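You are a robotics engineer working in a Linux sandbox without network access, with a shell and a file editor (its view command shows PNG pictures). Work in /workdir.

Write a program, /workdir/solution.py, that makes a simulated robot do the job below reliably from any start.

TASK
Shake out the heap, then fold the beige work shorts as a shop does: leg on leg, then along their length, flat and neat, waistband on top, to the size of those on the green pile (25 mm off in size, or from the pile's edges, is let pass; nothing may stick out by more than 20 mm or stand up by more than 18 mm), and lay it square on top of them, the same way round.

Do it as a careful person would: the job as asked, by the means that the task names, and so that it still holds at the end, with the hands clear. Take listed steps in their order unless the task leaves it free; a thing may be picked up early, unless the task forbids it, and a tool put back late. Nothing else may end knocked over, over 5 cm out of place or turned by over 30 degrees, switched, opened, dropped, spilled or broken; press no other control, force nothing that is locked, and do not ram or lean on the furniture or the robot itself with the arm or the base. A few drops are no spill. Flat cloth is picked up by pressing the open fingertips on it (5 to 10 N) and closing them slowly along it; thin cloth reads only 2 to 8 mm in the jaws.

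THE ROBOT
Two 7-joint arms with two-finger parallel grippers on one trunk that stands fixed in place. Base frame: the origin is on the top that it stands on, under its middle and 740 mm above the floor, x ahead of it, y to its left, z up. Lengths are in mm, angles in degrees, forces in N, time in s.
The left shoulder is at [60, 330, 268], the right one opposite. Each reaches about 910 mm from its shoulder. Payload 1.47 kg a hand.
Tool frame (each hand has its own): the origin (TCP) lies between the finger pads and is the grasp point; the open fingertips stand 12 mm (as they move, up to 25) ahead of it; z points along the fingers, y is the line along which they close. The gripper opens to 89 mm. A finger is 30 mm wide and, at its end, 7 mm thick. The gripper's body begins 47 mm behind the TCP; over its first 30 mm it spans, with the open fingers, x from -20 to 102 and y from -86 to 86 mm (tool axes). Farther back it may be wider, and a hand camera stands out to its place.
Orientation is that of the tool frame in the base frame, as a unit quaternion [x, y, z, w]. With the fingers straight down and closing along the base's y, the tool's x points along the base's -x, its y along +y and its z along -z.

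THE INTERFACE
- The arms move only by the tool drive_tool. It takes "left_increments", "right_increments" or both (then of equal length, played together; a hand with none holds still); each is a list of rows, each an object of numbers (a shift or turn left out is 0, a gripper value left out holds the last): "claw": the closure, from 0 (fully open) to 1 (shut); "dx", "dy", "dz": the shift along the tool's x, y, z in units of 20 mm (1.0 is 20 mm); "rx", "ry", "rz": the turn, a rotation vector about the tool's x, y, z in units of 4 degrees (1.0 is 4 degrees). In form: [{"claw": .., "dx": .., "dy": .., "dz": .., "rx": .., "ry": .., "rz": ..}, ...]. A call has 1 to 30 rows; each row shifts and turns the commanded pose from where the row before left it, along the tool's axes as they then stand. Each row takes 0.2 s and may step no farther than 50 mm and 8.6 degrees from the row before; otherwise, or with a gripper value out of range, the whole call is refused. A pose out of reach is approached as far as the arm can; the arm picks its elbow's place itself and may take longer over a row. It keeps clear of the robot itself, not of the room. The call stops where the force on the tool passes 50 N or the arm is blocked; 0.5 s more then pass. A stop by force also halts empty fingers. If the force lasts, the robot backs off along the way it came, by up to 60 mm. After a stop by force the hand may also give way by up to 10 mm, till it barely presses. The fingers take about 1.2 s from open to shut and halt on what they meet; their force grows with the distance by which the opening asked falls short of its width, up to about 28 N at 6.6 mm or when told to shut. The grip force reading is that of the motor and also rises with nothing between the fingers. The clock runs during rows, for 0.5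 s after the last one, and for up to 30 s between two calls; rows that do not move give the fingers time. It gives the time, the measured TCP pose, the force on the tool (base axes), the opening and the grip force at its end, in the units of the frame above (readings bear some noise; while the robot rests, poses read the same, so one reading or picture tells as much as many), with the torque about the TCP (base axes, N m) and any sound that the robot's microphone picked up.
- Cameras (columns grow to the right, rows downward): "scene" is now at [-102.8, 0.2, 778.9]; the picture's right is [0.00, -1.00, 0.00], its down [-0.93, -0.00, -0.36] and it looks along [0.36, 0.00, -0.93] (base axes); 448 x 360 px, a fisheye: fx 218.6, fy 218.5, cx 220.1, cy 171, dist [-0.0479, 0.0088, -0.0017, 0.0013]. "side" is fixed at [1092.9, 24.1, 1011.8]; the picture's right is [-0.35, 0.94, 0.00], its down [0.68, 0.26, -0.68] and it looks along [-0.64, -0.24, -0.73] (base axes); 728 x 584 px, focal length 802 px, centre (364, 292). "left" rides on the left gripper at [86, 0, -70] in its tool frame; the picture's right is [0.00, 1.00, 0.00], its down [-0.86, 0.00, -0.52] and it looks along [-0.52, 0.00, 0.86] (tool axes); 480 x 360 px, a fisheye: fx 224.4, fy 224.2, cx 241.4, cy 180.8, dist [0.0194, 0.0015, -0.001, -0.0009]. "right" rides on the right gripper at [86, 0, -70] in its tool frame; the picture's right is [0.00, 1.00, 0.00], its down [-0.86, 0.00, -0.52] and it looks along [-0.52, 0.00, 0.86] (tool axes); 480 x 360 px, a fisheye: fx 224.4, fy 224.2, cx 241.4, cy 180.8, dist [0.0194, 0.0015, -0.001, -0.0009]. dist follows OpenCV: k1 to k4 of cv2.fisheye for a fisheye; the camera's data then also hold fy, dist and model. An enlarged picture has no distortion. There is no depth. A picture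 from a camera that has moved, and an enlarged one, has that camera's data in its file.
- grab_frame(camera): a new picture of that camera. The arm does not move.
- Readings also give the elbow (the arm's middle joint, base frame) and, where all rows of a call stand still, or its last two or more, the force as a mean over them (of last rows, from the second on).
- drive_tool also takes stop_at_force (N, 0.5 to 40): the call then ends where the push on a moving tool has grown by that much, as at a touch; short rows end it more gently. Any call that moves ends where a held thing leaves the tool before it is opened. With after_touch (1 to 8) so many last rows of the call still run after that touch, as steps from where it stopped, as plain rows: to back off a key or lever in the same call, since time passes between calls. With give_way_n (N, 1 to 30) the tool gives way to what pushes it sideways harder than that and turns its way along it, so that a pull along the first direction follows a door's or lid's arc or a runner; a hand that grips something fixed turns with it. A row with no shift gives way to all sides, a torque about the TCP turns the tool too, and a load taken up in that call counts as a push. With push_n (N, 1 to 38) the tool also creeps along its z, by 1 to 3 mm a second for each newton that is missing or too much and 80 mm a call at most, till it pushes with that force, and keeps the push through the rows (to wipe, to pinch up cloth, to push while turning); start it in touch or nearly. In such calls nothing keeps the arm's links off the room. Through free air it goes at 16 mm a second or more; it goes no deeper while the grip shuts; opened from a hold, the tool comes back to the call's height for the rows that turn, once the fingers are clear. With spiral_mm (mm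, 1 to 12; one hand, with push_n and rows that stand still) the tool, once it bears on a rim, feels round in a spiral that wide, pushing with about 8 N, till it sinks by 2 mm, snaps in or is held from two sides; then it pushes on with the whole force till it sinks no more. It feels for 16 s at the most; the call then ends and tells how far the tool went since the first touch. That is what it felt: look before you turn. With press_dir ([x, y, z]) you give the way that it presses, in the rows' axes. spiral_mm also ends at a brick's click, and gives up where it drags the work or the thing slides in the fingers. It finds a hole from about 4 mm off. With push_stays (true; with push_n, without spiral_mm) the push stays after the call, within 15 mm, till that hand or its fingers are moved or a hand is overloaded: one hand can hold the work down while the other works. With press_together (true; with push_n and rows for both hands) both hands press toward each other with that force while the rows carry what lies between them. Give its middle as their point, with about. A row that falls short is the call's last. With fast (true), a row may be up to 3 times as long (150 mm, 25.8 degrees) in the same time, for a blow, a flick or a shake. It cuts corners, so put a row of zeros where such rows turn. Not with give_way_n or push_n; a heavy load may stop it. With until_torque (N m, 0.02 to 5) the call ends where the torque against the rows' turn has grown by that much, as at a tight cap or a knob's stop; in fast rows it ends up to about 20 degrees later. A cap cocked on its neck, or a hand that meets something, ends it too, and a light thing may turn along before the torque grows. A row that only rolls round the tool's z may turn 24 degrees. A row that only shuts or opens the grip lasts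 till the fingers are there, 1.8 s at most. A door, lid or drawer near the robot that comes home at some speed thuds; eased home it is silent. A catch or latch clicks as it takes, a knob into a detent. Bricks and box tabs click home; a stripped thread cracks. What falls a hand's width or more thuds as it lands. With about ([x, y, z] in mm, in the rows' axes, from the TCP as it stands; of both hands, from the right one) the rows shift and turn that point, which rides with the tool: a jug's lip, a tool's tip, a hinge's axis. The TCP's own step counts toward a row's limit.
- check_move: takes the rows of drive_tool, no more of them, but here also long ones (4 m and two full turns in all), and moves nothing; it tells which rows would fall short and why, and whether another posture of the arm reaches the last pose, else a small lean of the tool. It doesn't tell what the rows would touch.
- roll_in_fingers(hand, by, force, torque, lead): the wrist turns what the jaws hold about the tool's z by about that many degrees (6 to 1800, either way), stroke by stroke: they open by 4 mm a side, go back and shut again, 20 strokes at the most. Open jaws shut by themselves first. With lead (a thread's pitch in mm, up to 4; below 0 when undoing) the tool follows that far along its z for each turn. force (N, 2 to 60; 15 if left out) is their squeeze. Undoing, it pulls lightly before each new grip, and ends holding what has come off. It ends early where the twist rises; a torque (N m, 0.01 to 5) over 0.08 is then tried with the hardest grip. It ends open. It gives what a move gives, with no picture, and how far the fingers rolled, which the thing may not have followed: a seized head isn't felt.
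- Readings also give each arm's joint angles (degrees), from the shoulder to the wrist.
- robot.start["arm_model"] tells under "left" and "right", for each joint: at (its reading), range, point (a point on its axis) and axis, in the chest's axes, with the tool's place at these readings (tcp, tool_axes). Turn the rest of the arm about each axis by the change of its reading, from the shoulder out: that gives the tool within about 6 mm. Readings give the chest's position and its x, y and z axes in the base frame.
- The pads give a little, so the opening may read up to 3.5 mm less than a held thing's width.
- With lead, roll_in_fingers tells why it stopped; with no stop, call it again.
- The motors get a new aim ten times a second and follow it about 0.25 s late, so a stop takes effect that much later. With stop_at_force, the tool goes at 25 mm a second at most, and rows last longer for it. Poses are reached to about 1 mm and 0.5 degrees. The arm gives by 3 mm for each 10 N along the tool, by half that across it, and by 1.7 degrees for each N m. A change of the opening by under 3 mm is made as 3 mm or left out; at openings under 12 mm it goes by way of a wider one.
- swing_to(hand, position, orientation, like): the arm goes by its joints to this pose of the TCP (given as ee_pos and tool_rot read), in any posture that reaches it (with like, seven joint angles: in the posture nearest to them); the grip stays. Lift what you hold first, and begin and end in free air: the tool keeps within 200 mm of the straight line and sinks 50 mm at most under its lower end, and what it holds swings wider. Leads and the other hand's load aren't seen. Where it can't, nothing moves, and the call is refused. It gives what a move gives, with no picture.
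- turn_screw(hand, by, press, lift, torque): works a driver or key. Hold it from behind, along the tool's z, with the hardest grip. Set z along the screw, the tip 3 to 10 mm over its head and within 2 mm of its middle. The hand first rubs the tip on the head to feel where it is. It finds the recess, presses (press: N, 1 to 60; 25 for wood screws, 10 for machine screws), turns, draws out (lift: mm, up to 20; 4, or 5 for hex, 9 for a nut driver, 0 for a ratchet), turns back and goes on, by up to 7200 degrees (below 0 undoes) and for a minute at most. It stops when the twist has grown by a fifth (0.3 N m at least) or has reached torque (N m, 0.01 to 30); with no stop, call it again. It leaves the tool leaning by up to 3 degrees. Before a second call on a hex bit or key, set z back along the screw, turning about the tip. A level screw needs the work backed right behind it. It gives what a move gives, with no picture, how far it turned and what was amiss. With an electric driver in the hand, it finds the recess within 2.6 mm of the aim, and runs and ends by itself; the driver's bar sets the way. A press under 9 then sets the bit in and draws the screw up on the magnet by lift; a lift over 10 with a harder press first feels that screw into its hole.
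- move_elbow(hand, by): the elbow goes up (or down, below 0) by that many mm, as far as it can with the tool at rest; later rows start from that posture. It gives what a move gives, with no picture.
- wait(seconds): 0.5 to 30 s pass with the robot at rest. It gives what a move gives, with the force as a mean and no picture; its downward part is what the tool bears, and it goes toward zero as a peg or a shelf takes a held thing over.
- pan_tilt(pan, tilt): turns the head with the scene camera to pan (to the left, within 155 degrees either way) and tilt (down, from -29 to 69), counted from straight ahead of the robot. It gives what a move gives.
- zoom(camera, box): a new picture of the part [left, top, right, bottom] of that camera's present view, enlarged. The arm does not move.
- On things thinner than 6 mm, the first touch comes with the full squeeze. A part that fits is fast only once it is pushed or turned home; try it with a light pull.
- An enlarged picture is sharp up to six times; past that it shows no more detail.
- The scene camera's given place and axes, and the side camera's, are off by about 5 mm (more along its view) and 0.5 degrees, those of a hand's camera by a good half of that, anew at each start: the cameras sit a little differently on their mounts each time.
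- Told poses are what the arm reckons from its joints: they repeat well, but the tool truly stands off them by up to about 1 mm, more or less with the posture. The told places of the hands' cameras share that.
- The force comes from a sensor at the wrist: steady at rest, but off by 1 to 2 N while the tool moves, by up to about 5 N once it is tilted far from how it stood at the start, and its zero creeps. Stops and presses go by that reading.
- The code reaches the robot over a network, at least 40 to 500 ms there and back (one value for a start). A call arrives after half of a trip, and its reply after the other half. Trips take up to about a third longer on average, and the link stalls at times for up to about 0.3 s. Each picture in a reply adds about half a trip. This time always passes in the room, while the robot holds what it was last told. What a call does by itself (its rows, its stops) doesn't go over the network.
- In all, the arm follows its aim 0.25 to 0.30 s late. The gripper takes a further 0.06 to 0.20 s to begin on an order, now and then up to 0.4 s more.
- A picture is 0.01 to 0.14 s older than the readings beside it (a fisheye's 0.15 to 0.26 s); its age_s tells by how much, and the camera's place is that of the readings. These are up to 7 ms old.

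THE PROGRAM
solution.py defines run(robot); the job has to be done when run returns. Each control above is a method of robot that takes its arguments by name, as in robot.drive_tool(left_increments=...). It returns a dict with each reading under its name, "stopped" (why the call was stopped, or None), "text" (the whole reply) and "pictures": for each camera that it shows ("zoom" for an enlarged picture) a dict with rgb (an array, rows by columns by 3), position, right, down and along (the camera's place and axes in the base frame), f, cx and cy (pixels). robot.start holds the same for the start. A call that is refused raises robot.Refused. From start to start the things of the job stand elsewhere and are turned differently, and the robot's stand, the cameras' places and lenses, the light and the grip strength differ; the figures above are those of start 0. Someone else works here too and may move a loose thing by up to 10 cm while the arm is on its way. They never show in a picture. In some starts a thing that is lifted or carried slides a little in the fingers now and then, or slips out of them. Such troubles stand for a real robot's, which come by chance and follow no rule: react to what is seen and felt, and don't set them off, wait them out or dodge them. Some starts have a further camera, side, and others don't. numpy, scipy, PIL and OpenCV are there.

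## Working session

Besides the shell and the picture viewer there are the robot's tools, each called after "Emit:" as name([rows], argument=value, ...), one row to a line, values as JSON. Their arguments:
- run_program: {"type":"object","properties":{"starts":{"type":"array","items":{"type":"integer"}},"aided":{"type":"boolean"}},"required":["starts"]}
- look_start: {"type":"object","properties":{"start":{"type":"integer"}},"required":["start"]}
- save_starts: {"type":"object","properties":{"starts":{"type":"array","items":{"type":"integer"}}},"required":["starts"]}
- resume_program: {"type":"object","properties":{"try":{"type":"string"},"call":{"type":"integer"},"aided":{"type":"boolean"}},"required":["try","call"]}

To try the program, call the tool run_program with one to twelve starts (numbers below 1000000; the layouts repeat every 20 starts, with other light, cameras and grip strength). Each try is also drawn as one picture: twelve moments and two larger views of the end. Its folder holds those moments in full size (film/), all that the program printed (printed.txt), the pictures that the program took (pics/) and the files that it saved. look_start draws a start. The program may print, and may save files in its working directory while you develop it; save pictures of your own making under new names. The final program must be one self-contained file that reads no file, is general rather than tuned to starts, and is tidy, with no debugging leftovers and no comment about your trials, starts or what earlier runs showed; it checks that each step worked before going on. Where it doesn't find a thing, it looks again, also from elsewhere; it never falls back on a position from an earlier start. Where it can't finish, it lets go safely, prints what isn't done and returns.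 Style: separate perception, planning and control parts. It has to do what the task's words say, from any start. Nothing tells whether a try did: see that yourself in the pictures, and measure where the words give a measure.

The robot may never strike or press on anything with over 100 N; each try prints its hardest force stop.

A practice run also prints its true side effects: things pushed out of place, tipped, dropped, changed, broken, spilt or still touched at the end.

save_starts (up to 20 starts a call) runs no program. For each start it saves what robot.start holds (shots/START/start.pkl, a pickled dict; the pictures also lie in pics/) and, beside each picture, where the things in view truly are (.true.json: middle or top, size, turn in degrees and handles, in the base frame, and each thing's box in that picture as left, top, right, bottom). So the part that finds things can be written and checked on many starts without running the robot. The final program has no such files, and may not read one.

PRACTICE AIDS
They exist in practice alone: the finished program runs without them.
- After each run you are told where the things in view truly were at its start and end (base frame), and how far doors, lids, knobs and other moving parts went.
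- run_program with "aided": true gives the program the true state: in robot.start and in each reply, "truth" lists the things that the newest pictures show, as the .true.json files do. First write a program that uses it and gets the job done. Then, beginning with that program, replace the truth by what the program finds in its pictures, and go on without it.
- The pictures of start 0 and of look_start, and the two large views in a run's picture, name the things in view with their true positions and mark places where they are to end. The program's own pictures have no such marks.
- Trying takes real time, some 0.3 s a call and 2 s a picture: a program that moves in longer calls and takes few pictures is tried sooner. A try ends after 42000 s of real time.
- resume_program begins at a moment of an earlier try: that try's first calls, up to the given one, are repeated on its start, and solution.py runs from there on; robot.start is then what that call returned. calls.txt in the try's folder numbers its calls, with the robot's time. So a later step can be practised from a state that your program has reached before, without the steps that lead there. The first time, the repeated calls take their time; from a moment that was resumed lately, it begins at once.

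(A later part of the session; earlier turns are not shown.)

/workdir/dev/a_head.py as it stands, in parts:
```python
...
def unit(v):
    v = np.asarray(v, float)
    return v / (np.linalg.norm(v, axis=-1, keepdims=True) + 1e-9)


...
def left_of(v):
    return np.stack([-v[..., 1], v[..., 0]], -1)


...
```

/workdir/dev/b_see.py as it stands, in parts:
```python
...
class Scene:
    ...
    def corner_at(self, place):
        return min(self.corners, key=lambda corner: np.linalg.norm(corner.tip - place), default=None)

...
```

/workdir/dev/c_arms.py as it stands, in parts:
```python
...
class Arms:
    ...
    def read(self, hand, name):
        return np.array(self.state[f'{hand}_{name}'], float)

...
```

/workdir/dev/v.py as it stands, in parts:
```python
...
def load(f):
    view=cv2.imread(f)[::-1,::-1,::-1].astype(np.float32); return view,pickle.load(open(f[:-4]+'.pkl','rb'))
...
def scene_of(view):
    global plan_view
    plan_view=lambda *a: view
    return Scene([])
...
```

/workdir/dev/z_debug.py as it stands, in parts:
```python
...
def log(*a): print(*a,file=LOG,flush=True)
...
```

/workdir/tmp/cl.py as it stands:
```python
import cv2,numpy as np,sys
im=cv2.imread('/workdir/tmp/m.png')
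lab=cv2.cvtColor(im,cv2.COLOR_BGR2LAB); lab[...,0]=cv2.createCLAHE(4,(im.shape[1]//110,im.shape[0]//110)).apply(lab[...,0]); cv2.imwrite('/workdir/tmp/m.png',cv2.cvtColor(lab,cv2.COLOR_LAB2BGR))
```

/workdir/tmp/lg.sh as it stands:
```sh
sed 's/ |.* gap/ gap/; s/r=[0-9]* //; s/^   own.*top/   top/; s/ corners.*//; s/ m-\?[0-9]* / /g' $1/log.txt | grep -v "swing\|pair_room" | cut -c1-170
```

```bash
cd /workdir; cat > tmp/t_first.py <<'E'
import re,glob
for R in sorted(glob.glob('runs/03[3-7]_start*')+glob.glob('runs/0[5-9]?_start*')+glob.glob('runs/049_start*')):
    try: L=open(R+'/log.txt').read().split('\n')
    except: continue
    o=[]; prev=''
    for l in L:
        l=re.sub(r'(\.\d)\d*',r'\1',l)
        if l.startswith('VIEW'): V=l
        if l.startswith('   own'): own=eval(l.split('own ')[1].split(' neck')[0])
        if l.startswith('first'): o.append('1'+l.split()[1][0])
        if l.startswith('confirm'): o.append(re.sub(r'\.\d*','',re.findall(r'\[[^\]]*\]',l)[-1]).replace('  ',' '))
        if l.startswith('MISS'): o.append('MISS')
        if l.startswith('DROP'): o.append('DROP'); break
        if l.startswith('trail'): o.append('T'+''.join(k[0] for k in l.split()[1:3])+l.split()[-1]+' w'+str(min(map(float,re.findall(r' w([\d.]+)',prev)))))
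        if l.startswith('second'):
            p=[round(float(k)) for k in re.findall(r'-?\d+\.\d*',l)]; c=min(re.findall(r'([hAB-])\[ *(-?\d+) +(-?\d+)\] w(\d+) a(\d+)',V),key=lambda c:abs(int(c[1])-p[0])+abs(int(c[2])-p[1]))
            o.append('2nd %s r%d st%s a%s zA%d'%(c[0],p[2],c[3],c[4],own[2][2]))
        if l.startswith('span'): o.append('SPAN %s w%s'%(l.split()[1],re.findall(r' w([\d.]+)',prev))); sp=float(l.split()[1]); 
        if l.startswith('span') and sp<325: break
        if l.startswith('lay'): o.append('lay '+' '.join(l.split()[-2:])); break
        if l.startswith('t='): prev=l
    print(R[5:].replace('_start','s'),*o)
E
python3 tmp/t_first.py | tr -d "'" | cut -c1-200
```

```text
033s21 1r [3 0] MISS [ 6 -1] MISS [10 -1 ] MISS 1r [2 1] MISS [6 1] MISS [12  0] MISS 1l [0 8 ] Tl--90 w2.0 Tl1100 w2.0 2nd - r118 st5 a118 zA3 [1 6] SPAN 469.1 w[2.0, 4.4] Tl1100 w2.0 1r [-0 1 ] Tr--
033s22 1r [-1 -5] 1r [-1 0] Tr--90 w2.9 2nd A r-104 st26 a101 zA9 [-5 2] SPAN 354.0 w[1.9, 2.9] lay 9.6 506.6
033s23 1r [2 5] Tr--90 w2.0 2nd A r-107 st23 a103 zA6 Tr1100 w2.0 2nd - r-122 st11 a128 zA26 [-0 -4 ] SPAN 353.8 w[2.8, 1.6] lay 43.6 72.3
033s29 1r [-0 -2 ] MISS [ 3 -3] MISS [ 8 -0] MISS 1r [-1 -3] Tr--90 w2.9 2nd - r-124 st16 a111 zA4 [-0 0] SPAN 337.6 w[3.6, 2.9] lay 6.7 342.7
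033s32 1r [10 -1] Tr--90 w2.4 2nd A r-122 st7 a107 zA6 [-2 -4] SPAN 348.7 w[2.7, 2.4] lay 7.1 511.3
033s33 1r [ 3 -4] Tr--90 w2.8 2nd A r-134 st14 a108 zA6 [-4  4] SPAN 362.8 w[1.5, 2.5] lay 6.9 512.8
033s35 1r [ 3 -7] MISS [ 3 -2] MISS [ 9 -1] MISS 1r [ 2 -6] MISS [ 6 -0] MISS [9 0] MISS 1r [ 3 -5] Tr--90 w1.5 1r [ 7 -13] MISS [3 5 ] Tr--90 w2.1 Tr1100 w1.5 2nd - r-83 st2 a107 zA10 [-0 -4] SPAN 30
033s37 1r [ 1 -5] MISS [ 4 -2] MISS [ 8 -2] MISS 1l [3 2] Tl--90 w2.1 Tl1100 w2.1 2nd - r165 st1 a100 zA1 [ 3 -1 ] MISS [-0 -0] MISS [ 2 -5] SPAN 371.2 w[2.1, 3.6] lay 51.7 395.1
033s38 1r [1 0] MISS [ 2 -2] MISS [ 6 -3] Tr--90 w1.6 Tr1100 w1.6 1r [6 9] Tr--90 w4.8 2nd - r-82 st48 a114 zA5 [-1 3] SPAN 325.7 w[2.1, 4.4] lay 39.8 341.3
033s39 1r [-1 -0] 1r [ 0 -0] Tr--90 w2.7 2nd A r-114 st23 a96 zA11 [ 0 -4] SPAN 349.2 w[2.7, 2.4] lay 7.3 518.0
033s41 1r [0 3] Tl990 w1.9 1r [-2 -6] Tr--90 w4.1 Tr1100 w3.0 2nd A r-117 st34 a102 zA43 [-0 5 ] SPAN 343.2 w[3.0, 3.3] lay 13.5 519.4
033s55 1r [1 1] Tl990 w8.4 1r [-2 4] Tl990 w6.0 1r [-0 -4] Tr--90 w3.2 2nd B r-62 st28 a101 zA1 [-4 -1 ] SPAN 283.0 w[2.8, 3.2]
034s40 1r [2 4] Trright w2.7 DROP
034s42 1r [0 1] 1r [ 0 -1] Trright w2.9 2nd A r-114 st27 a105 zA6 [2 5] SPAN 363.5 w[1.6, 2.9] lay 8.5 513.7
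034s43 1r [2 5 ] 1r [-0 -0] Trright w2.9 1r [-1 -1] Trright w2.4 1l [ -5 -18] Tlleft w3.3 2nd - r135 st26 a82 zA24 [ 9 -7] SPAN 342.8 w[3.3, 2.9] lay 13.7 422.9
034s44 1r [ 1 -3] Trright w2.9 DROP
034s45 1r [-1 2] Trright w2.8 DROP
034s47 1r [-1 0] Trright w2.4 2nd A r-121 st19 a109 zA5 [1 3] SPAN 362.4 w[1.6, 2.0] lay 5.1 522.5
034s48 1r [-1 2] Trright w2.7 2nd A r-135 st35 a106 zA5 [-2 -2] SPAN 337.4 w[2.3, 2.7] lay 6.0 511.6
034s49 1r [-1 0] 1r [-0 -1] Trright w2.9 2nd A r-128 st1 a107 zA3 [7 0] MISS [ 2 -2] SPAN 338.4 w[2.3, 2.9] lay 7.0 512.5
034s51 1r [0 3 ] Trright w2.4 2nd A r-123 st19 a103 zA7 [ 5 -1] SPAN 351.5 w[2.8, 2.0] DROP
034s52 1r [5 8] 1r [-1 3 ] Trright w2.8 1l [6 9] Tlleft w3.2 1r [ 6 16] Trright w2.4 2nd - r-72 st1 a120 zA3 [1 6 ] SPAN 398.0 w[2.0, 2.4] lay 123.0 380.4
034s57 1r [3 3] 1r [1 2] Trright w2.8 2nd A r-119 st37 a107 zA3 [-1 -2] SPAN 334.1 w[2.8, 2.8] lay 5.7 510.2
034s58 1r [-2 3] 1r [ 0 -0] Trright w2.8 1l [-0 1] Tlleft w2.5 1r [-2 -4] Trright w2.8 1r [19 -6] Trright w3.2 1r [1 1] Trright w2.8 1r [-0 0] Trright w3.2 1l [-1 8] Tlleft w9.5 1l [-2 -2] Tlleft w2.5
035s60 1r [ 1 -3] Trright w2.8 2nd A r64 st2 a106 zA9 [2 0] SPAN 354.1 w[2.0, 2.4] lay 5.4 519.8
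035s62 1r [-6 8] 1r [-3 2] Trright w2.9 DROP
035s64 1r [ 0 -3] Trright w2.8 2nd A r50 st16 a104 zA4 [0 0] SPAN 328.7 w[2.8, 2.8] lay 6.4 510.9
035s65 1r [-0 -2] Trright w2.9 DROP
035s66 1r [-0 0] Trright w2.8 2nd A r39 st35 a104 zA3 [0 2] SPAN 358.8 w[1.6, 2.8] lay 6.7 519.4
035s67 1r [-10  5 ] Trright w2.9 2nd A r63 st17 a95 zA10 [-4 0] SPAN 348.6 w[2.9, 2.3] DROP
035s68 1r [-0 6] Trright w2.5 DROP
035s70 1r [2 6] Trright w2.8 DROP
035s71 1r [ 4 -0] Trright w2.6 2nd A r54 st20 a106 zA5 [-0 2] SPAN 370.3 w[1.6, 2.6] lay 6.9 517.1
035s72 1r [-3  1] MISS [4 0] Trright w1.6 [6 2 ] Tlleft w3.6 1l [-7 -2] Tlleft w2.1 [-4 -1] Trright w5.7 [-6 -9] Tlleft w3.6 1l [-0 1] 1r [-4 -2]
035s73 1r [ 1 -1] Trright w2.9 2nd A r49 st10 a103 zA6 [ 0 -0] SPAN 364.6 w[1.4, 2.5] lay 6.4 519.8
035s79 1r [0 3] 1r [ 1 -0] Trright w2.9 2nd A r81 st33 a105 zA4 [-1 1] SPAN 357.8 w[1.9, 2.9] lay 11.0 516.5
036s100 1r [-6 -9] Trright w2.1 2nd A r58 st25 a99 zA10 [-3 -0] SPAN 361.3 w[2.1, 1.5] Tlleft w2.1 Tlleft w2.1 Tlleft w2.1 Tlleft w2.1 Tlleft w2.1 Tlleft w2.1
036s104 1r [-3 -4 ] Trright w2.2 2nd A r46 st1 a105 zA6 [2 0] SPAN 366.1 w[1.5, 1.9] Tlleft w1.5 Tlleft w1.5
036s80 1r [-7 -3] Trright w2.4 2nd A r51 st2 a110 zA5 [-2 1] SPAN 358.7 w[1.6, 2.4] lay 5.7 524.9
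036s84 1r [ 2 -0] Trright w2.8 2nd A r68 st13 a108 zA6 [-1 -3] SPAN 358.0 w[1.6, 2.8] lay 7.9 519.3
036s85 1r [-0 1] Trright w2.9 2nd A r74 st27 a106 zA9 [0 6] SPAN 346.8 w[2.9, 2.5] lay 4.7 517.5
036s86 1r [-1 1] Trright w2.7 2nd A r60 st21 a96 zA8 [ 0 -1] SPAN 352.0 w[1.9, 2.3] lay 5.8 527.4
036s87 1r [ 10 -10] Trright w2.4 2nd A r69 st18 a97 zA9 [2 0] SPAN 355.1 w[2.4, 1.9] Trright w1.9 Trright w1.9 Trright w1.6 Trright w1.6 Trright w1.6 Trright w1.6
036s88 1r [-3 4] Trright w2.9 2nd A r62 st19 a104 zA8 [-1 -2] SPAN 343.1 w[1.9, 2.9] Trright w2.9 Trright w2.9 Trright w2.9 Trright w2.9 Trright w2.9 Trright w2.6
036s90 1r [ 2 -0] Trright w2.8 2nd A r48 st2 a108 zA5 [-2 -0] SPAN 366.5 w[1.6, 2.3] Trright w2.3 Trright w2.3 Trright w2.3 Trright w2.1 Trright w2.1 Trright w1.6
036s93 1r [6 8] Trright w2.0 2nd A r41 st8 a107 zA6 [-3 0] SPAN 371.8 w[1.6, 1.6] Trright w1.6
036s94 1r [-2 -2] Trright w2.5 2nd A r49 st20 a105 zA2 [-1 -1] SPAN 348.0 w[2.0, 2.0] Tlleft w2.0 Tlleft w2.0 Tlleft w1.5 Tlleft w1.5 Tlleft w1.5 Tlleft w1.5
036s96 1r [-1 5 ] Trright w2.9 2nd A r50 st3 a110 zA5 [ 0 -1] SPAN 359.1 w[1.5, 2.4] Tlleft w1.5
037s101 1r [ 0 -2] 1r [-2 0 ] Trf0 w2.8 2nd A r271 st2 a109 zA4 [-3 4] SPAN 348.9 w[2.1, 2.8] lay 8.7 506.0
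037s102 1r [-2 5] 1r [-2  2] Trf0 w2.8 DROP
037s105 1r [ 1 -4] Trf0 w2.4 2nd A r347 st30 a106 zA5 [ 0 -0 ] SPAN 360.9 w[1.5, 2.0] lay 6.9 519.6
037s106 1r [-0 1] Trf0 w2.4 2nd A r266 st34 a104 zA4 [-3 1] SPAN 359.8 w[1.6, 2.4] lay 5.8 515.0
037s107 1r [3 7] Trf0 w2.8 2nd A r259 st1 a108 zA5 [-3 1] MISS [ 0 -0] SPAN 284.7 w[2.0, 2.8]
037s108 1r [1 1] Trf0 w2.3 DROP
037s109 1r [-3 -1] 1r [-4 -3 ] Trf0 w2.8 2nd A r276 st28 a104 zA7 [-1 -0] SPAN 357.3 w[1.6, 2.8] lay 8.5 509.9
037s110 1r [ 1 -0] Trf0 w2.9 2nd A r302 st13 a106 zA6 [-3 -1] SPAN 357.8 w[1.6, 2.3] lay 5.4 517.0
037s112 1r [-0 4] 1r [-1 -1] Trf0 w2.9 2nd A r288 st24 a105 zA5 [-1 1] SPAN 356.3 w[1.6, 2.9] lay 12.6 512.5
037s113 1r [-4 0] Trf0 w2.4 DROP
037s114 1r [6 1] Trf0 w2.9 2nd A r283 st8 a110 zA5 [1 0] SPAN 309.2 w[1.6, 2.3]
037s116 1r [ 4 -3] Trf0 w2.7 2nd A r285 st10 a108 zA4 [-2 -4] MISS [ 3 -4] SPAN 305.9 w[1.9, 2.3]
```

```bash
cd /workdir; for s in 107 114 116 110; do echo == $s; awk '/^second/{f=1} f{print} /^span/{exit}' runs/037_start$s/log.txt | sed 's/ |.* gap/ gap/; s/r=[0-9]* //; s/ m-\?[0-9]* / /g' | tail -7 | cut -c1-190; ls runs/037_start$s runs/037_start$s/film 2>/dev/null| tr '\n' ' ' | cut -c1-300; done; python3 dev/v.py 3 .7 runs/037_start{107,114,116,110,106}/view02.png runs/036_start90/view02.png; python3 tmp/cl.py
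```

```text
== 107
t=92.2 drive L[361, -88, 40, 57, 4, -3] F[ 0.2 -0.2  0.3] w32.0 g0 R[381, -344, 46, 155, 0, 0] F[0.3 0.4 0.2] w2.8 g28  gap 119
t=96.5 drive L[370, -96, 32, 57, 5, -3] F[-0.3  0.4  8.4] w3.6 g28 R[381, -344, 46, 155, 0, 0] F[0.4 0.1 0.2] w2.8 g28  gap 112
t=97.4 drive L[370, -95, 36, 57, 5, -3] F[ 0.1 -1.3  2.5] w2.4 g28 R[381, -344, 46, 155, 0, 0] F[0.5 0.5 0.2] w2.8 g28  gap 113
t=98.8 drive L[372, -95, 198, 57, -1, 0] F[ 0.  -0.5 -1.1] w2.0 g28 R[380, -343, 200, 155, 0, 0] F[ 0.6  0.5 -0.7] w2.8 g28  gap 111
t=102.2 drive L[416, 49, 560, 70, 10, -8] F[-0.1 -0.4 -1.9] w2.0 g28 R[418, -193, 560, 110, 3, 1] F[ 0.4  0.3 -0.5] w2.8 g28  gap 87
t=105.7 drive L[414, 104, 560, 70, 10, -9] F[ 0.2 -4.5 -1.9] w2.0 g28 R[418, -188, 560, 111, 3, 2] F[ 0.5  4.4 -0.6] w2.8 g28 stopped in row 7 (left hand): the force on the tool changed by a
span 284.7144466854786
runs/037_start107: calls.txt film.png log.txt printed.txt solution.py view01.pkl view01.png view02.pkl view02.png view03.pkl view03.png view04.pkl view04.png view05.pkl view05.png view06.pkl view06.png view07.pkl view07.png view08.pkl view08.png view09.pkl view09.png view10.pkl view10.png view11.pkl
== 114
t=76.4 drive L[358, -67, 40, 51, 0, 0] F[-0.3 -0.1  0.9] w32.0 g0 R[381, -342, 45, 154, 0, 0] F[0.  0.9 0.4] w2.3 g23  gap 127
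t=80.6 drive L[359, -69, 30, 51, 0, 0] F[ 0.1 -0.9  8.6] w2.0 g28 R[381, -342, 45, 154, 0, 0] F[-0.2  1.3  0.5] w2.3 g23  gap 127
t=81.5 drive L[358, -67, 33, 50, 0, 0] F[ 0.9 -1.6  1.8] w1.6 g27 R[381, -342, 45, 154, 0, 0] F[-0.2  1.5  0.6] w2.3 g23  gap 128
t=82.9 drive L[358, -67, 199, 51, 0, 0] F[ 0.3 -0.6 -1. ] w1.6 g28 R[381, -343, 200, 154, 0, 0] F[-0.3  1.   0.1] w2.3 g22  gap 127
t=86.3 drive L[416, 119, 560, 70, 6, -4] F[-0.1 -0.5 -1.4] w1.6 g28 R[419, -150, 560, 110, 5, 3] F[-0.4  0.9 -0.2] w2.3 g23  gap 110
t=89.6 drive L[416, 170, 561, 70, 6, -4] F[-0.4 -4.5 -1.4] w1.6 g28 R[418, -145, 560, 110, 5, 3] F[-0.4  5.  -0.3] w2.3 g23 stopped in row 7 (left hand): the force on the tool changed by as 
span 309.2320875512691
runs/037_start114: calls.txt film.png log.txt printed.txt solution.py view01.pkl view01.png view02.pkl view02.png view03.pkl view03.png view04.pkl view04.png view05.pkl view05.png view06.pkl view06.png view07.pkl view07.png view08.pkl view08.png view09.pkl view09.png view10.pkl view10.png 
== 116
t=103.6 drive L[350, -81, 33, 58, 4, -3] F[-0.1 -1.   0.8] w2.7 g5 R[382, -344, 44, 154, 0, 0] F[-0.1  0.1  0. ] w2.3 g22  gap 127
t=105.0 drive L[350, -81, 34, 58, 4, -3] F[-0.3 -0.7  0.8] w5.3 g0 R[382, -344, 44, 154, 0, 0] F[0.  0.3 0. ] w2.3 g22  gap 127
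t=106.4 drive L[350, -81, 34, 58, 4, -3] F[ 0.1 -0.9  0.9] w1.9 g28 R[382, -344, 44, 154, 0, 0] F[0.  0.1 0.1] w2.3 g22  gap 128
t=108.0 drive L[352, -83, 200, 58, 0, 0] F[ 0.4 -0.2 -0.9] w1.9 g28 R[383, -343, 201, 155, 0, 0] F[ 0.1  0.4 -0.6] w2.3 g22  gap 121
t=111.5 drive L[420, 113, 559, 70, 6, -4] F[ 0.3 -0.7 -2. ] w1.9 g28 R[418, -142, 558, 110, 6, 3] F[-0.1  0.1 -0.7] w2.3 g22  gap 96
t=115.2 drive L[419, 174, 559, 70, 7, -5] F[ 0.2 -5.  -1.7] w1.9 g28 R[417, -138, 558, 110, 5, 4] F[ 0.2  4.6 -0.5] w2.3 g22 stopped in row 8 (left hand): the force on the tool changed by as
span 305.99078550255007
runs/037_start116: calls.txt film.png log.txt printed.txt solution.py view01.pkl view01.png view02.pkl view02.png view03.pkl view03.png view04.pkl view04.png view05.pkl view05.png view06.pkl view06.png view07.pkl view07.png view08.pkl view08.png view09.pkl view09.png 
== 110
t=95.2 drive L[342, -55, 30, 46, 0, 0] F[ 0.5 -0.1  0.4] w2.0 g9 R[382, -344, 44, 154, 0, 0] F[0.1 0.7 0.3] w2.3 g26  gap 138
t=96.8 drive L[342, -54, 31, 46, 0, 0] F[0.1 0.  0.4] w4.3 g1 R[382, -344, 44, 154, 0, 0] F[0.1 0.7 0.2] w2.3 g26  gap 138
t=98.4 drive L[342, -55, 31, 46, 0, 0] F[ 0.3 -0.1  0.2] w1.6 g28 R[382, -344, 44, 154, 0, 0] F[0.1 0.7 0.2] w2.3 g26  gap 139
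t=100.9 drive L[341, -54, 200, 46, 0, 0] F[ 0.  -0.2 -0.8] w1.6 g28 R[384, -343, 199, 154, 0, 0] F[-0.1  0.5 -0.4] w2.3 g25  gap 137
t=104.6 drive L[418, 127, 560, 70, 6, -3] F[ 0.2 -0.3 -1.4] w1.6 g28 R[416, -156, 559, 110, 5, 2] F[ 0.1  0.3 -1. ] w2.3 g26  gap 121
t=109.5 drive L[417, 212, 559, 70, 6, -4] F[ 0.4 -4.1 -1.3] w1.6 g28 R[414, -151, 559, 111, 5, 3] F[ 0.   4.1 -1.2] w2.3 g26 stopped in row 11 (left hand): the force on the tool changed by a
span 357.87730161882814
runs/037_start110: calls.txt film.png log.txt printed.txt solution.py view01.pkl view01.png view02.pkl view02.png view03.pkl view03.png view04.pkl view04.png view05.pkl view05.png view06.pkl view06.png view07.pkl view07.png view08.pkl view08.png view09.pkl view09.png 
```

View /workdir/tmp/m.png

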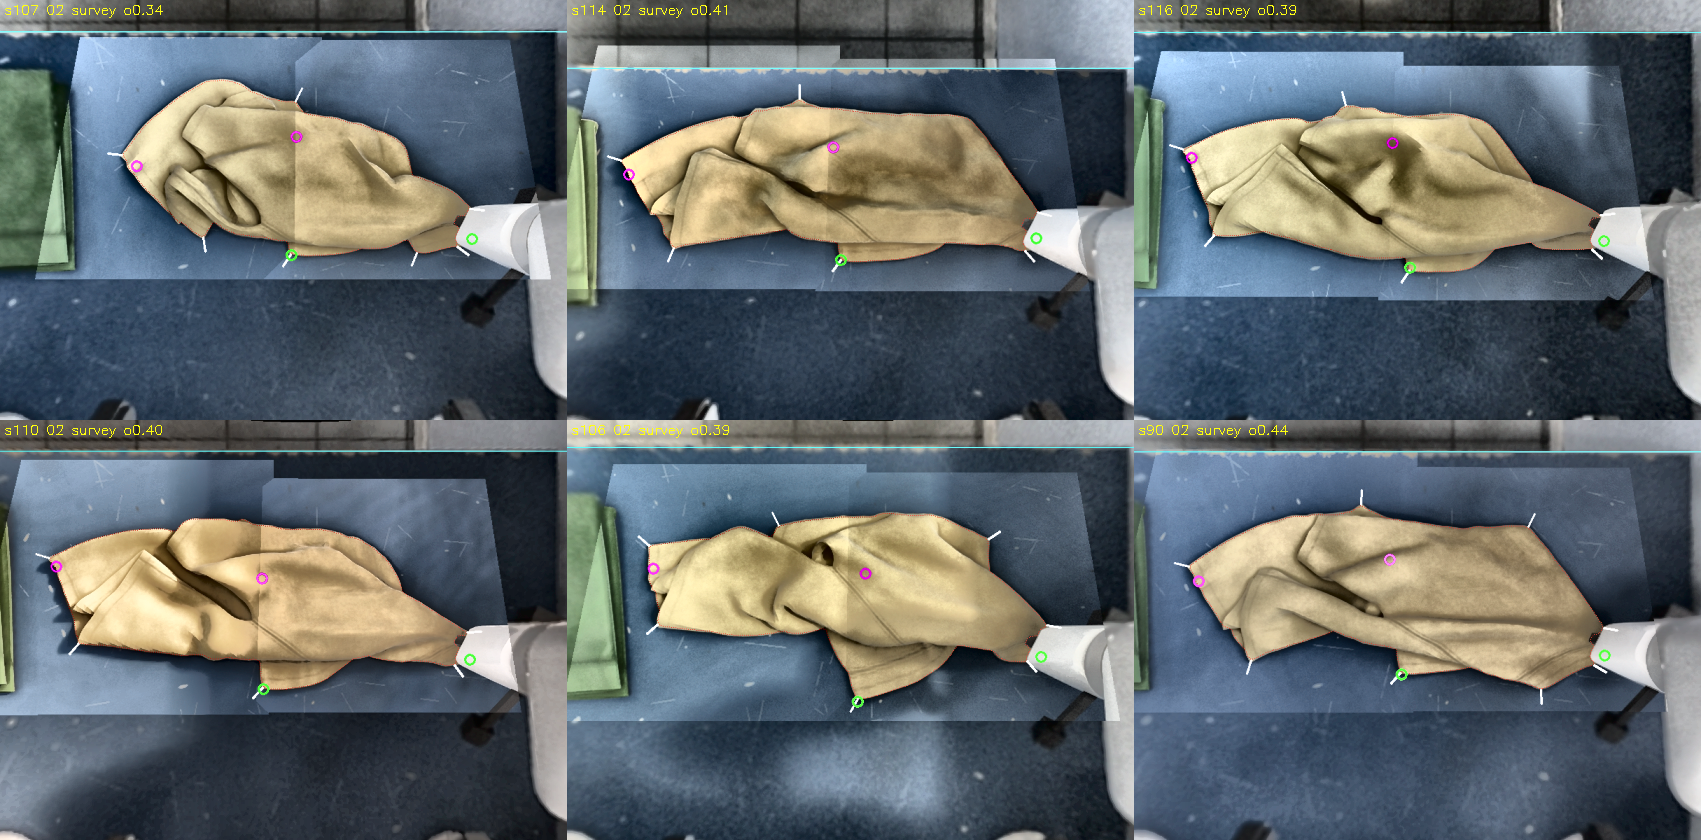

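```bash
cd /workdir; for s in 87 88 90 93; do grep "^trail\|^VIEW\|^TURN\|^SCAN" runs/036_start$s/log.txt | cut -c1-40 | tr '\n' ';'; echo; done; grep -n "def trail_path" -A14 runs/036_start87/solution.py; sed -n '/^def vary/,$p' runs/036_start87/solution.py | head -50; cat dev/v.py
```

```text
VIEW 1 survey t=8 -[ 302 -255] w12 a116 ;trail right;VIEW 2 survey t=69 -[573 136] w0 a135 -[;trail right;VIEW 3 survey t=136 -[ 564 -121] w1 a127;trail right;VIEW 4 survey t=171 -[621 -47] w3 a109 -;trail right;VIEW 5 survey t=203 -[ 563 -105] w10 a11;trail right;VIEW 6 survey t=235 -[638 -48] w2 a110 -;trail right;VIEW 7 survey t=264 -[537 -75] w3 a112 -;trail right;VIEW 8 survey t=299 -[637  20] w1 a130 -;
VIEW 1 survey t=8 B[ 370 -235] w11 a97 -;trail right;VIEW 2 survey t=72 -[521 231] w2 a93 h[4;trail right;VIEW 3 survey t=143 -[574   4] w7 a118 -;trail right;VIEW 4 survey t=175 -[564 148] w1 a123 -;trail right;VIEW 5 survey t=206 -[630  21] w1 a100 -;trail right;VIEW 6 survey t=242 -[ 526 -111] w1 a126;trail right;VIEW 7 survey t=275 -[568   5] w5 a117 -;trail right;VIEW 8 survey t=308 -[583 -27] w2 a113 -;
VIEW 1 survey t=8 -[ 310 -248] w12 a117 ;trail right;VIEW 2 survey t=74 -[ 568 -233] w5 a133 ;trail right;VIEW 3 survey t=142 h[534 246] w0 a81 -[;trail right;VIEW 4 survey t=176 -[ 519 -215] w26 a12;trail right;VIEW 5 survey t=210 -[559 210] w1 a110 -;trail right;VIEW 6 survey t=244 -[619  54] w1 a98 -[;trail right;VIEW 7 survey t=278 -[585  14] w2 a116 -;trail right;VIEW 8 survey t=315 -[573 -82] w1 a129 -;
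VIEW 1 survey t=8 -[ 289 -259] w11 a116 ;trail right;VIEW 2 survey t=60 -[ 514 -272] w1 a119 ;trail right;
794:def trail_path(hand, start, edge, pile):
795-    """Up till the shorts hang from this hand, and down along the table with the waistband turned across the way."""
796-    far, left = min(edge - 120, 520), pile.frame.origin[1]
797-    first, last = np.array({'left': ((far, -270), (290, min(left - 60, 210))), 'right': ((far, left - 100), (380, -345))}[hand])
798-    high = np.array([420, -80])
799-    yaw = near_angle(bearing(last - first) + 90 * SIDE[hand], natural_yaw(hand, high))
800-    return [reach(hand, (start[:2] + high) / 2, max(400, start[2]), start[3]),
801-            reach(hand, high, 720, yaw, (25, -25 * SIDE[hand])), reach(hand, first, 700, yaw),
802-            *[reach(hand, first + share * (last - first), z, yaw) for share, z in ((.3, 500), (.65, 260), (1, 45))]]
803-
804-
805-def far_end_merit(corner, holder, scene):
806-    """How much a corner of the trailed shorts looks like the far end, or a far fold, of the waistband that this hand holds."""
807-    offset, stitches = corner.tip - holder[:2], min(corner.stitches, 30)
808-    distance, unexpected = np.linalg.norm(offset), offset @ scene.band_side(holder) < 20
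--
1296:def trail_path(hand,start,edge,pile):
1297-    ways=_tp(hand,start,edge,pile)
1298-    if not OFF[0]: return ways
1299-    far, left = min(edge - 120, 520), pile.frame.origin[1]
1300-    first, last = np.array({'left': ((far, -270), (290, min(left - 60, 210))), 'right': ((far, left - 100), (380, -345))}[hand])
1301-    high = np.array([420, -80])
1302-    yaw = near_angle(bearing(last - first) + 90 * SIDE[hand], natural_yaw(hand, high))+OFF[0]*SIDE[hand]
1303-    return [ways[0],reach(hand, high, 720, yaw, (25, -25 * SIDE[hand])), reach(hand, first, 700, yaw),
1304-            *[reach(hand, first + share * (last - first), z, yaw) for share, z in ((.3, 500), (.65, 260), (1, 45))]]
1305-def trouble(job,stage,hand=None,ways=None):
1306-    if stage=='hang':
1307-        log('HANG',hand,OFF[0],job.arms.pose(hand)); peek(job,[60,0,400,260])
1308-        if 'side' in job.robot.start['pictures']: job.robot.grab_frame(camera='side')
1309-    if stage=='spread' and 'keep' in PLAN and job.arms.span()>310:
1310-        h=PLAN['keep']; job.let_go([other(h)]); job.anchor=h
def vary():
    PLAN.update({80:{'swap':'left'},84:{'swap':'right'},85:{'swap':'left'},86:{'swap':'right'},
      **{s:{'keep':'right','seq':q} for s,q in zip((87,88,90,93),SEQ)},**{s:{'keep':'left','seq':q} for s,q in zip((94,96,100,104),SEQ)}}.get(START,{}))
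    BUDGET[0]=290
    log('VARY',PLAN)
_tp=trail_path
def trail_path(hand,start,edge,pile):
    ways=_tp(hand,start,edge,pile)
    if not OFF[0]: return ways
    far, left = min(edge - 120, 520), pile.frame.origin[1]
    first, last = np.array({'left': ((far, -270), (290, min(left - 60, 210))), 'right': ((far, left - 100), (380, -345))}[hand])
    high = np.array([420, -80])
    yaw = near_angle(bearing(last - first) + 90 * SIDE[hand], natural_yaw(hand, high))+OFF[0]*SIDE[hand]
    return [ways[0],reach(hand, high, 720, yaw, (25, -25 * SIDE[hand])), reach(hand, first, 700, yaw),
            *[reach(hand, first + share * (last - first), z, yaw) for share, z in ((.3, 500), (.65, 260), (1, 45))]]
def trouble(job,stage,hand=None,ways=None):
    if stage=='hang':
        log('HANG',hand,OFF[0],job.arms.pose(hand)); peek(job,[60,0,400,260])
        if 'side' in job.robot.start['pictures']: job.robot.grab_frame(camera='side')
    if stage=='spread' and 'keep' in PLAN and job.arms.span()>310:
        h=PLAN['keep']; job.let_go([other(h)]); job.anchor=h
        for off in PLAN['seq']:
            OFF[0]=off; log('OFFSET',off)
            try: job.trail(h); job.survey()
            except Setback as e:
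                log('SETBACK',e)
                if h not in job.arms.holding: raise Out()
        raise Out()
_shake=Job.shake_out
def shake_out(job):
    lay=_shake(job)
    if not lay: return
    log('FLAT t=%.0f'%job.arms.state['clock'])
    h=PLAN.get('swap','left'); c=lay.corners[other(h)]
    try:
        for _ in range(4):
            log('SWAP',h,c.tip)
            job.take_and_trail(Grip(h,c,NIP,bearing(c.band)),True); sc=job.survey()
            tip=job.arms.tip(h); yaw=job.arms.pose(h)[3]; job.let_go([h]); h=other(h)
            sc=job.survey(); c=sc.corner_at(tip); c.band=heading(yaw)
    except Setback as e: log('SETBACK',e)
    raise Out()
Job.shake_out=shake_out
import sys,pickle,glob; sys.path.insert(0,'/workdir/dev')
src=''.join(open('/workdir/dev/'+f).read() for f in ('a_head.py','b_see.py','c_arms.py','d_job.py')); exec(src)
def load(f):
    view=cv2.imread(f)[::-1,::-1,::-1].astype(np.float32); return view,pickle.load(open(f[:-4]+'.pkl','rb'))
def px(xy): return (int(round(1259-(xy[1]+500))),int(round(759-(xy[0]-40))))
def sheet(ims,cols,out='/workdir/tmp/m.png'):
    H=max(i.shape[0] for i in ims);W=max(i.shape[1] for i in ims); M=np.zeros(((len(ims)+cols-1)//cols*H,cols*W,3),np.uint8)
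    for k,i in enumerate(ims): M[k//cols*H:k//cols*H+i.shape[0],k%cols*W:k%cols*W+i.shape[1]]=i
    cv2.imwrite(out,M)
def scene_of(view):
    global plan_view
    plan_view=lambda *a: view
    return Scene([])
def show(f,box=(120,720,-480,330),scale=.55,extra=None):
    view,info=load(f); im=np.ascontiguousarray(view[::-1,::-1,::-1]).astype(np.uint8); lab=f.split('/')[-2][4:].replace('start','s')+' '+f[-6:-4]
    try:
        sc=scene_of(view)
        for p in sc.rim[::3]: im[px(p)[::-1]]=(0,0,255)
        if extra: lab+=extra(sc,im,info)
        else:
            for c in sc.corners: cv2.line(im,px(c.tip),px(c.tip-20*c.inward),(255,255,255),2)
        cv2.line(im,px((sc.edge,700)),px((sc.edge,-480)),(255,255,0),1)
    except Setback as e: lab+=str(e)
    if info and info.get('t'):
        for j,p in enumerate(info['t']['own_corners']): cv2.circle(im,px(p),7,(0,255,0) if j>1 else (255,0,255),2)
        lab+=' %s o%.2f'%(info.get('V',''),info['t']['lies_open'])
    a,b=px((box[1],box[3])),px((box[0],box[2])); im=cv2.resize(im[a[1]:b[1],a[0]:b[0]],None,fx=scale,fy=scale,interpolation=cv2.INTER_AREA)
    cv2.putText(im,lab,(4,14),0,.45,(0,255,255),1); return im
if __name__=='__main__':
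    cols=int(sys.argv[1]); sheet([show(f,scale=float(sys.argv[2])) for f in sys.argv[3:]],cols)
```

```bash
cd /workdir; for s in 87 88 90 93; do grep "^OFFSET" runs/036_start$s/log.txt | tr '\n' ' '; echo; done; python3 dev/v.py 7 .33 runs/036_start{87,88,90,93}/view0[2-8].png
```

```text
OFFSET 0 OFFSET 180 OFFSET 0 OFFSET 180 OFFSET 90 OFFSET 270 
OFFSET 180 OFFSET 90 OFFSET 0 OFFSET 270 OFFSET 180 OFFSET 135 
OFFSET 90 OFFSET 270 OFFSET 180 OFFSET 0 OFFSET 45 OFFSET 225 
OFFSET 270 
```

View /workdir/tmp/m.png

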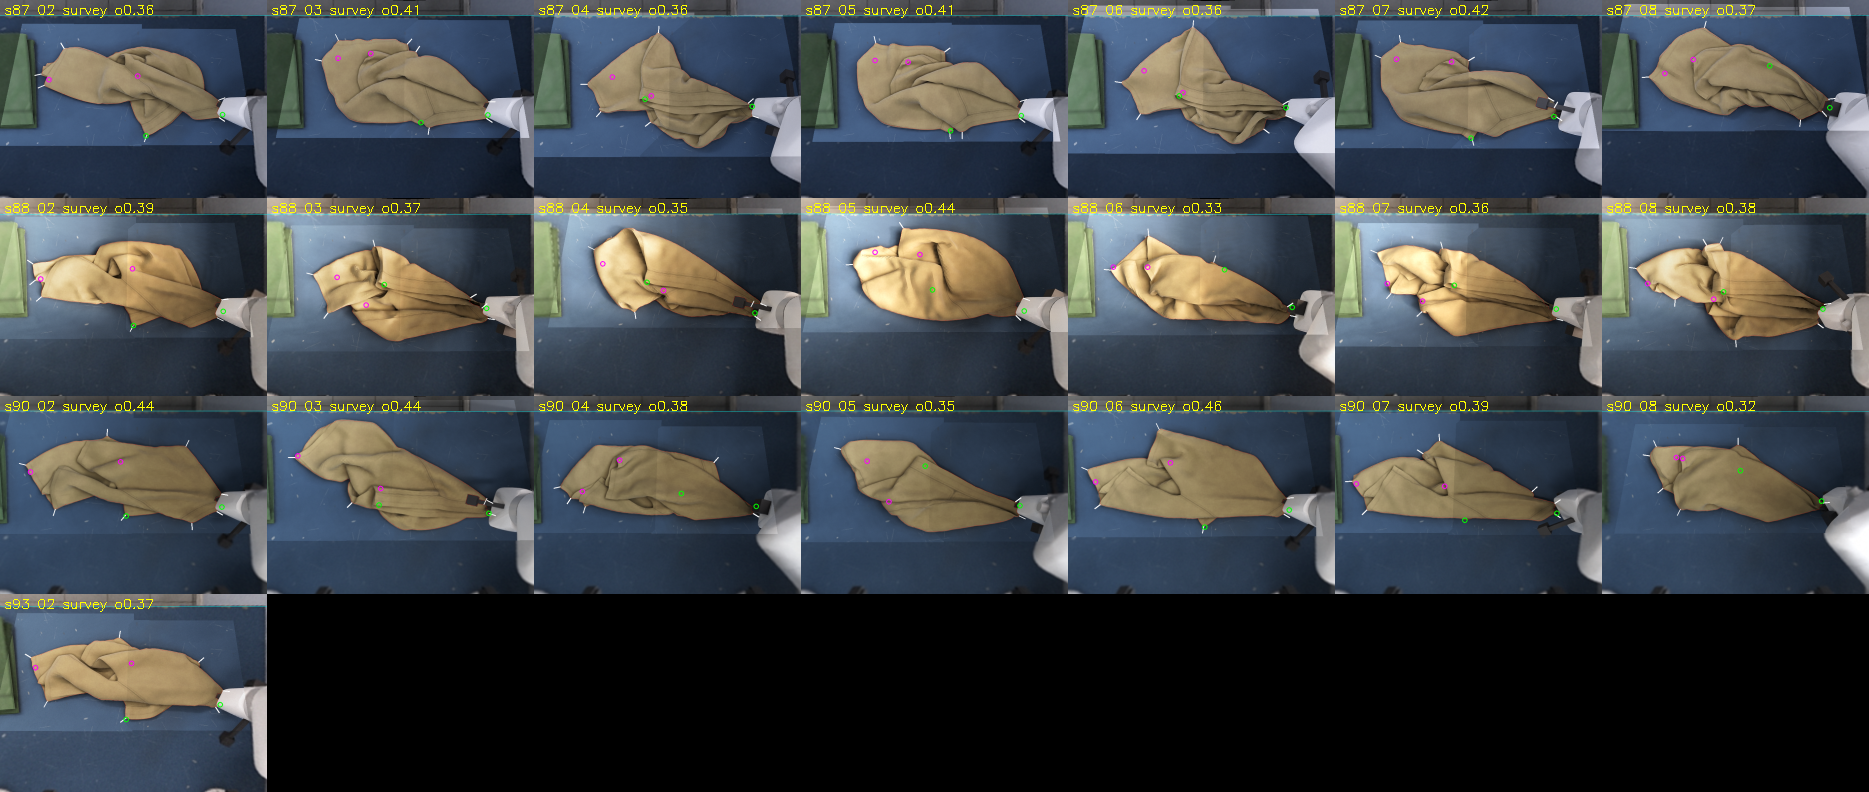

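```bash
cd /workdir; cat > tmp/t_free.py <<'E'
exec(open('/workdir/dev/v.py').read().split("if __name__")[0])
import re
out=[]
for R in sorted(glob.glob('runs/03[3-7]_start*')):
    try: L=open(R+'/log.txt').read().split('\n')
    except: continue
    v=None; miss=0; span=None
    for l in L:
        if l.startswith('VIEW'): V=int(l.split()[1])
        if l.startswith('second') and v is None: v=V
        if v and l.startswith('MISS'): miss+=1
        if v and l.startswith('span'): span=float(l.split()[1]); break
    if not span: continue
    view,i=load(R+'/view%02d.png'%v); sc=scene_of(view); A=np.array(i['t']['own_corners'][2][:2]); c=sc.corner_at(A)
    if np.linalg.norm(c.tip-A)>20: continue
    rim=sc.rim; k=np.argmin(np.linalg.norm(rim-c.tip,axis=1))
    ahead, behind = unit(np.roll(rim, -8, 0) - rim), unit(rim - np.roll(rim, 8, 0))
    bend = np.degrees(np.arctan2(np.sum(left_of(behind) * ahead, 1), np.sum(ahead * behind, 1)))
    r=[]
    for s in (1,-1):
        b=bend[(k+s*np.arange(70))%len(rim)]; r.append((int(b.argmin()),int(b.min())))
    out.append((min([a for a,b in r if b<-25]+[99]),R[5:],r,miss,round(span)))
for o in sorted(out): print(*o)
E
python3 tmp/t_free.py; grep -v "^t=\|pair_room\|^make_room\|^confirm" runs/037_start108/log.txt | sed 's/\(\.[0-9]\)[0-9]*/\1/g; s/ neck.*//' | grep -B2 "^lay" | cut -c1-150; python3 dev/v.py 3 .7 runs/037_start107/view0[56].png $(grep -B2 "^lay" runs/037_start108/log.txt | awk '/^VIEW/{printf "runs/037_start108/view%02d.png ",$2}'); python3 tmp/cl.py
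```

```text
15 034_start43 [(16, -35), (15, -55)] 0 343
18 037_start107 [(33, -6), (18, -53)] 1 285
18 037_start116 [(36, -6), (18, -62)] 1 306
25 034_start49 [(54, -5), (25, -46)] 1 338
25 037_start114 [(40, -6), (25, -54)] 0 309
29 033_start33 [(55, -6), (29, -49)] 0 363
30 036_start96 [(69, -11), (30, -53)] 0 359
31 033_start32 [(69, 0), (31, -48)] 0 349
31 035_start60 [(49, -1), (31, -52)] 0 354
32 033_start41 [(46, -13), (32, -35)] 0 343
33 036_start80 [(21, -2), (33, -67)] 0 359
33 036_start90 [(51, -3), (33, -51)] 0 367
34 034_start45 [(46, -9), (34, -55)] 0 398
35 036_start104 [(48, -6), (35, -54)] 0 366
36 035_start73 [(53, -2), (36, -44)] 0 365
38 037_start110 [(39, 0), (38, -60)] 0 358
46 034_start57 [(40, -1), (46, -39)] 0 334
47 037_start101 [(34, -3), (47, -32)] 0 349
52 034_start48 [(40, -7), (52, -37)] 0 337
52 036_start94 [(53, -6), (52, -30)] 0 348
54 036_start93 [(46, -1), (54, -40)] 0 372
60 035_start66 [(38, -4), (60, -46)] 0 359
61 037_start112 [(38, -1), (61, -36)] 0 356
65 036_start88 [(54, -1), (65, -35)] 0 343
66 034_start44 [(47, -9), (66, -43)] 0 291
66 034_start47 [(66, -50), (35, -18)] 0 362
67 035_start71 [(67, -37), (69, -21)] 0 370
99 033_start22 [(44, -10), (35, -15)] 0 354
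99 033_start23 [(55, -7), (37, -15)] 0 354
99 033_start39 [(44, -6), (38, -13)] 0 349
99 034_start42 [(33, 0), (37, -19)] 0 364
99 034_start51 [(49, -11), (37, -19)] 0 352
99 035_start64 [(68, -5), (35, -19)] 0 329
99 035_start65 [(29, -16), (18, -24)] 0 398
99 035_start67 [(46, -5), (34, -10)] 0 349
99 035_start79 [(40, -5), (39, -19)] 0 358
99 036_start100 [(51, -9), (34, -14)] 0 361
99 036_start84 [(51, -1), (35, -17)] 0 358
99 036_start85 [(50, -2), (36, -14)] 0 347
99 036_start86 [(28, -7), (36, -15)] 0 352
99 036_start87 [(44, -8), (36, -13)] 0 355
99 037_start102 [(59, -4), (39, -15)] 0 359
99 037_start105 [(47, -6), (37, -20)] 0 361
99 037_start106 [(34, -1), (39, -15)] 0 360
99 037_start109 [(52, -5), (37, -17)] 0 357
VIEW 14 survey t=568 B[ 240 -236] w11 a106 -[235 120] w3 a133
   own [[697, -290, 0], [705, 199, -14], [260, 93, 30], [229, -220, 1]]
lay [235.4 119.6] [ 239.6 -236. ] 355.5 [237.5 -58.2] 1.6 6.8 481.3
```

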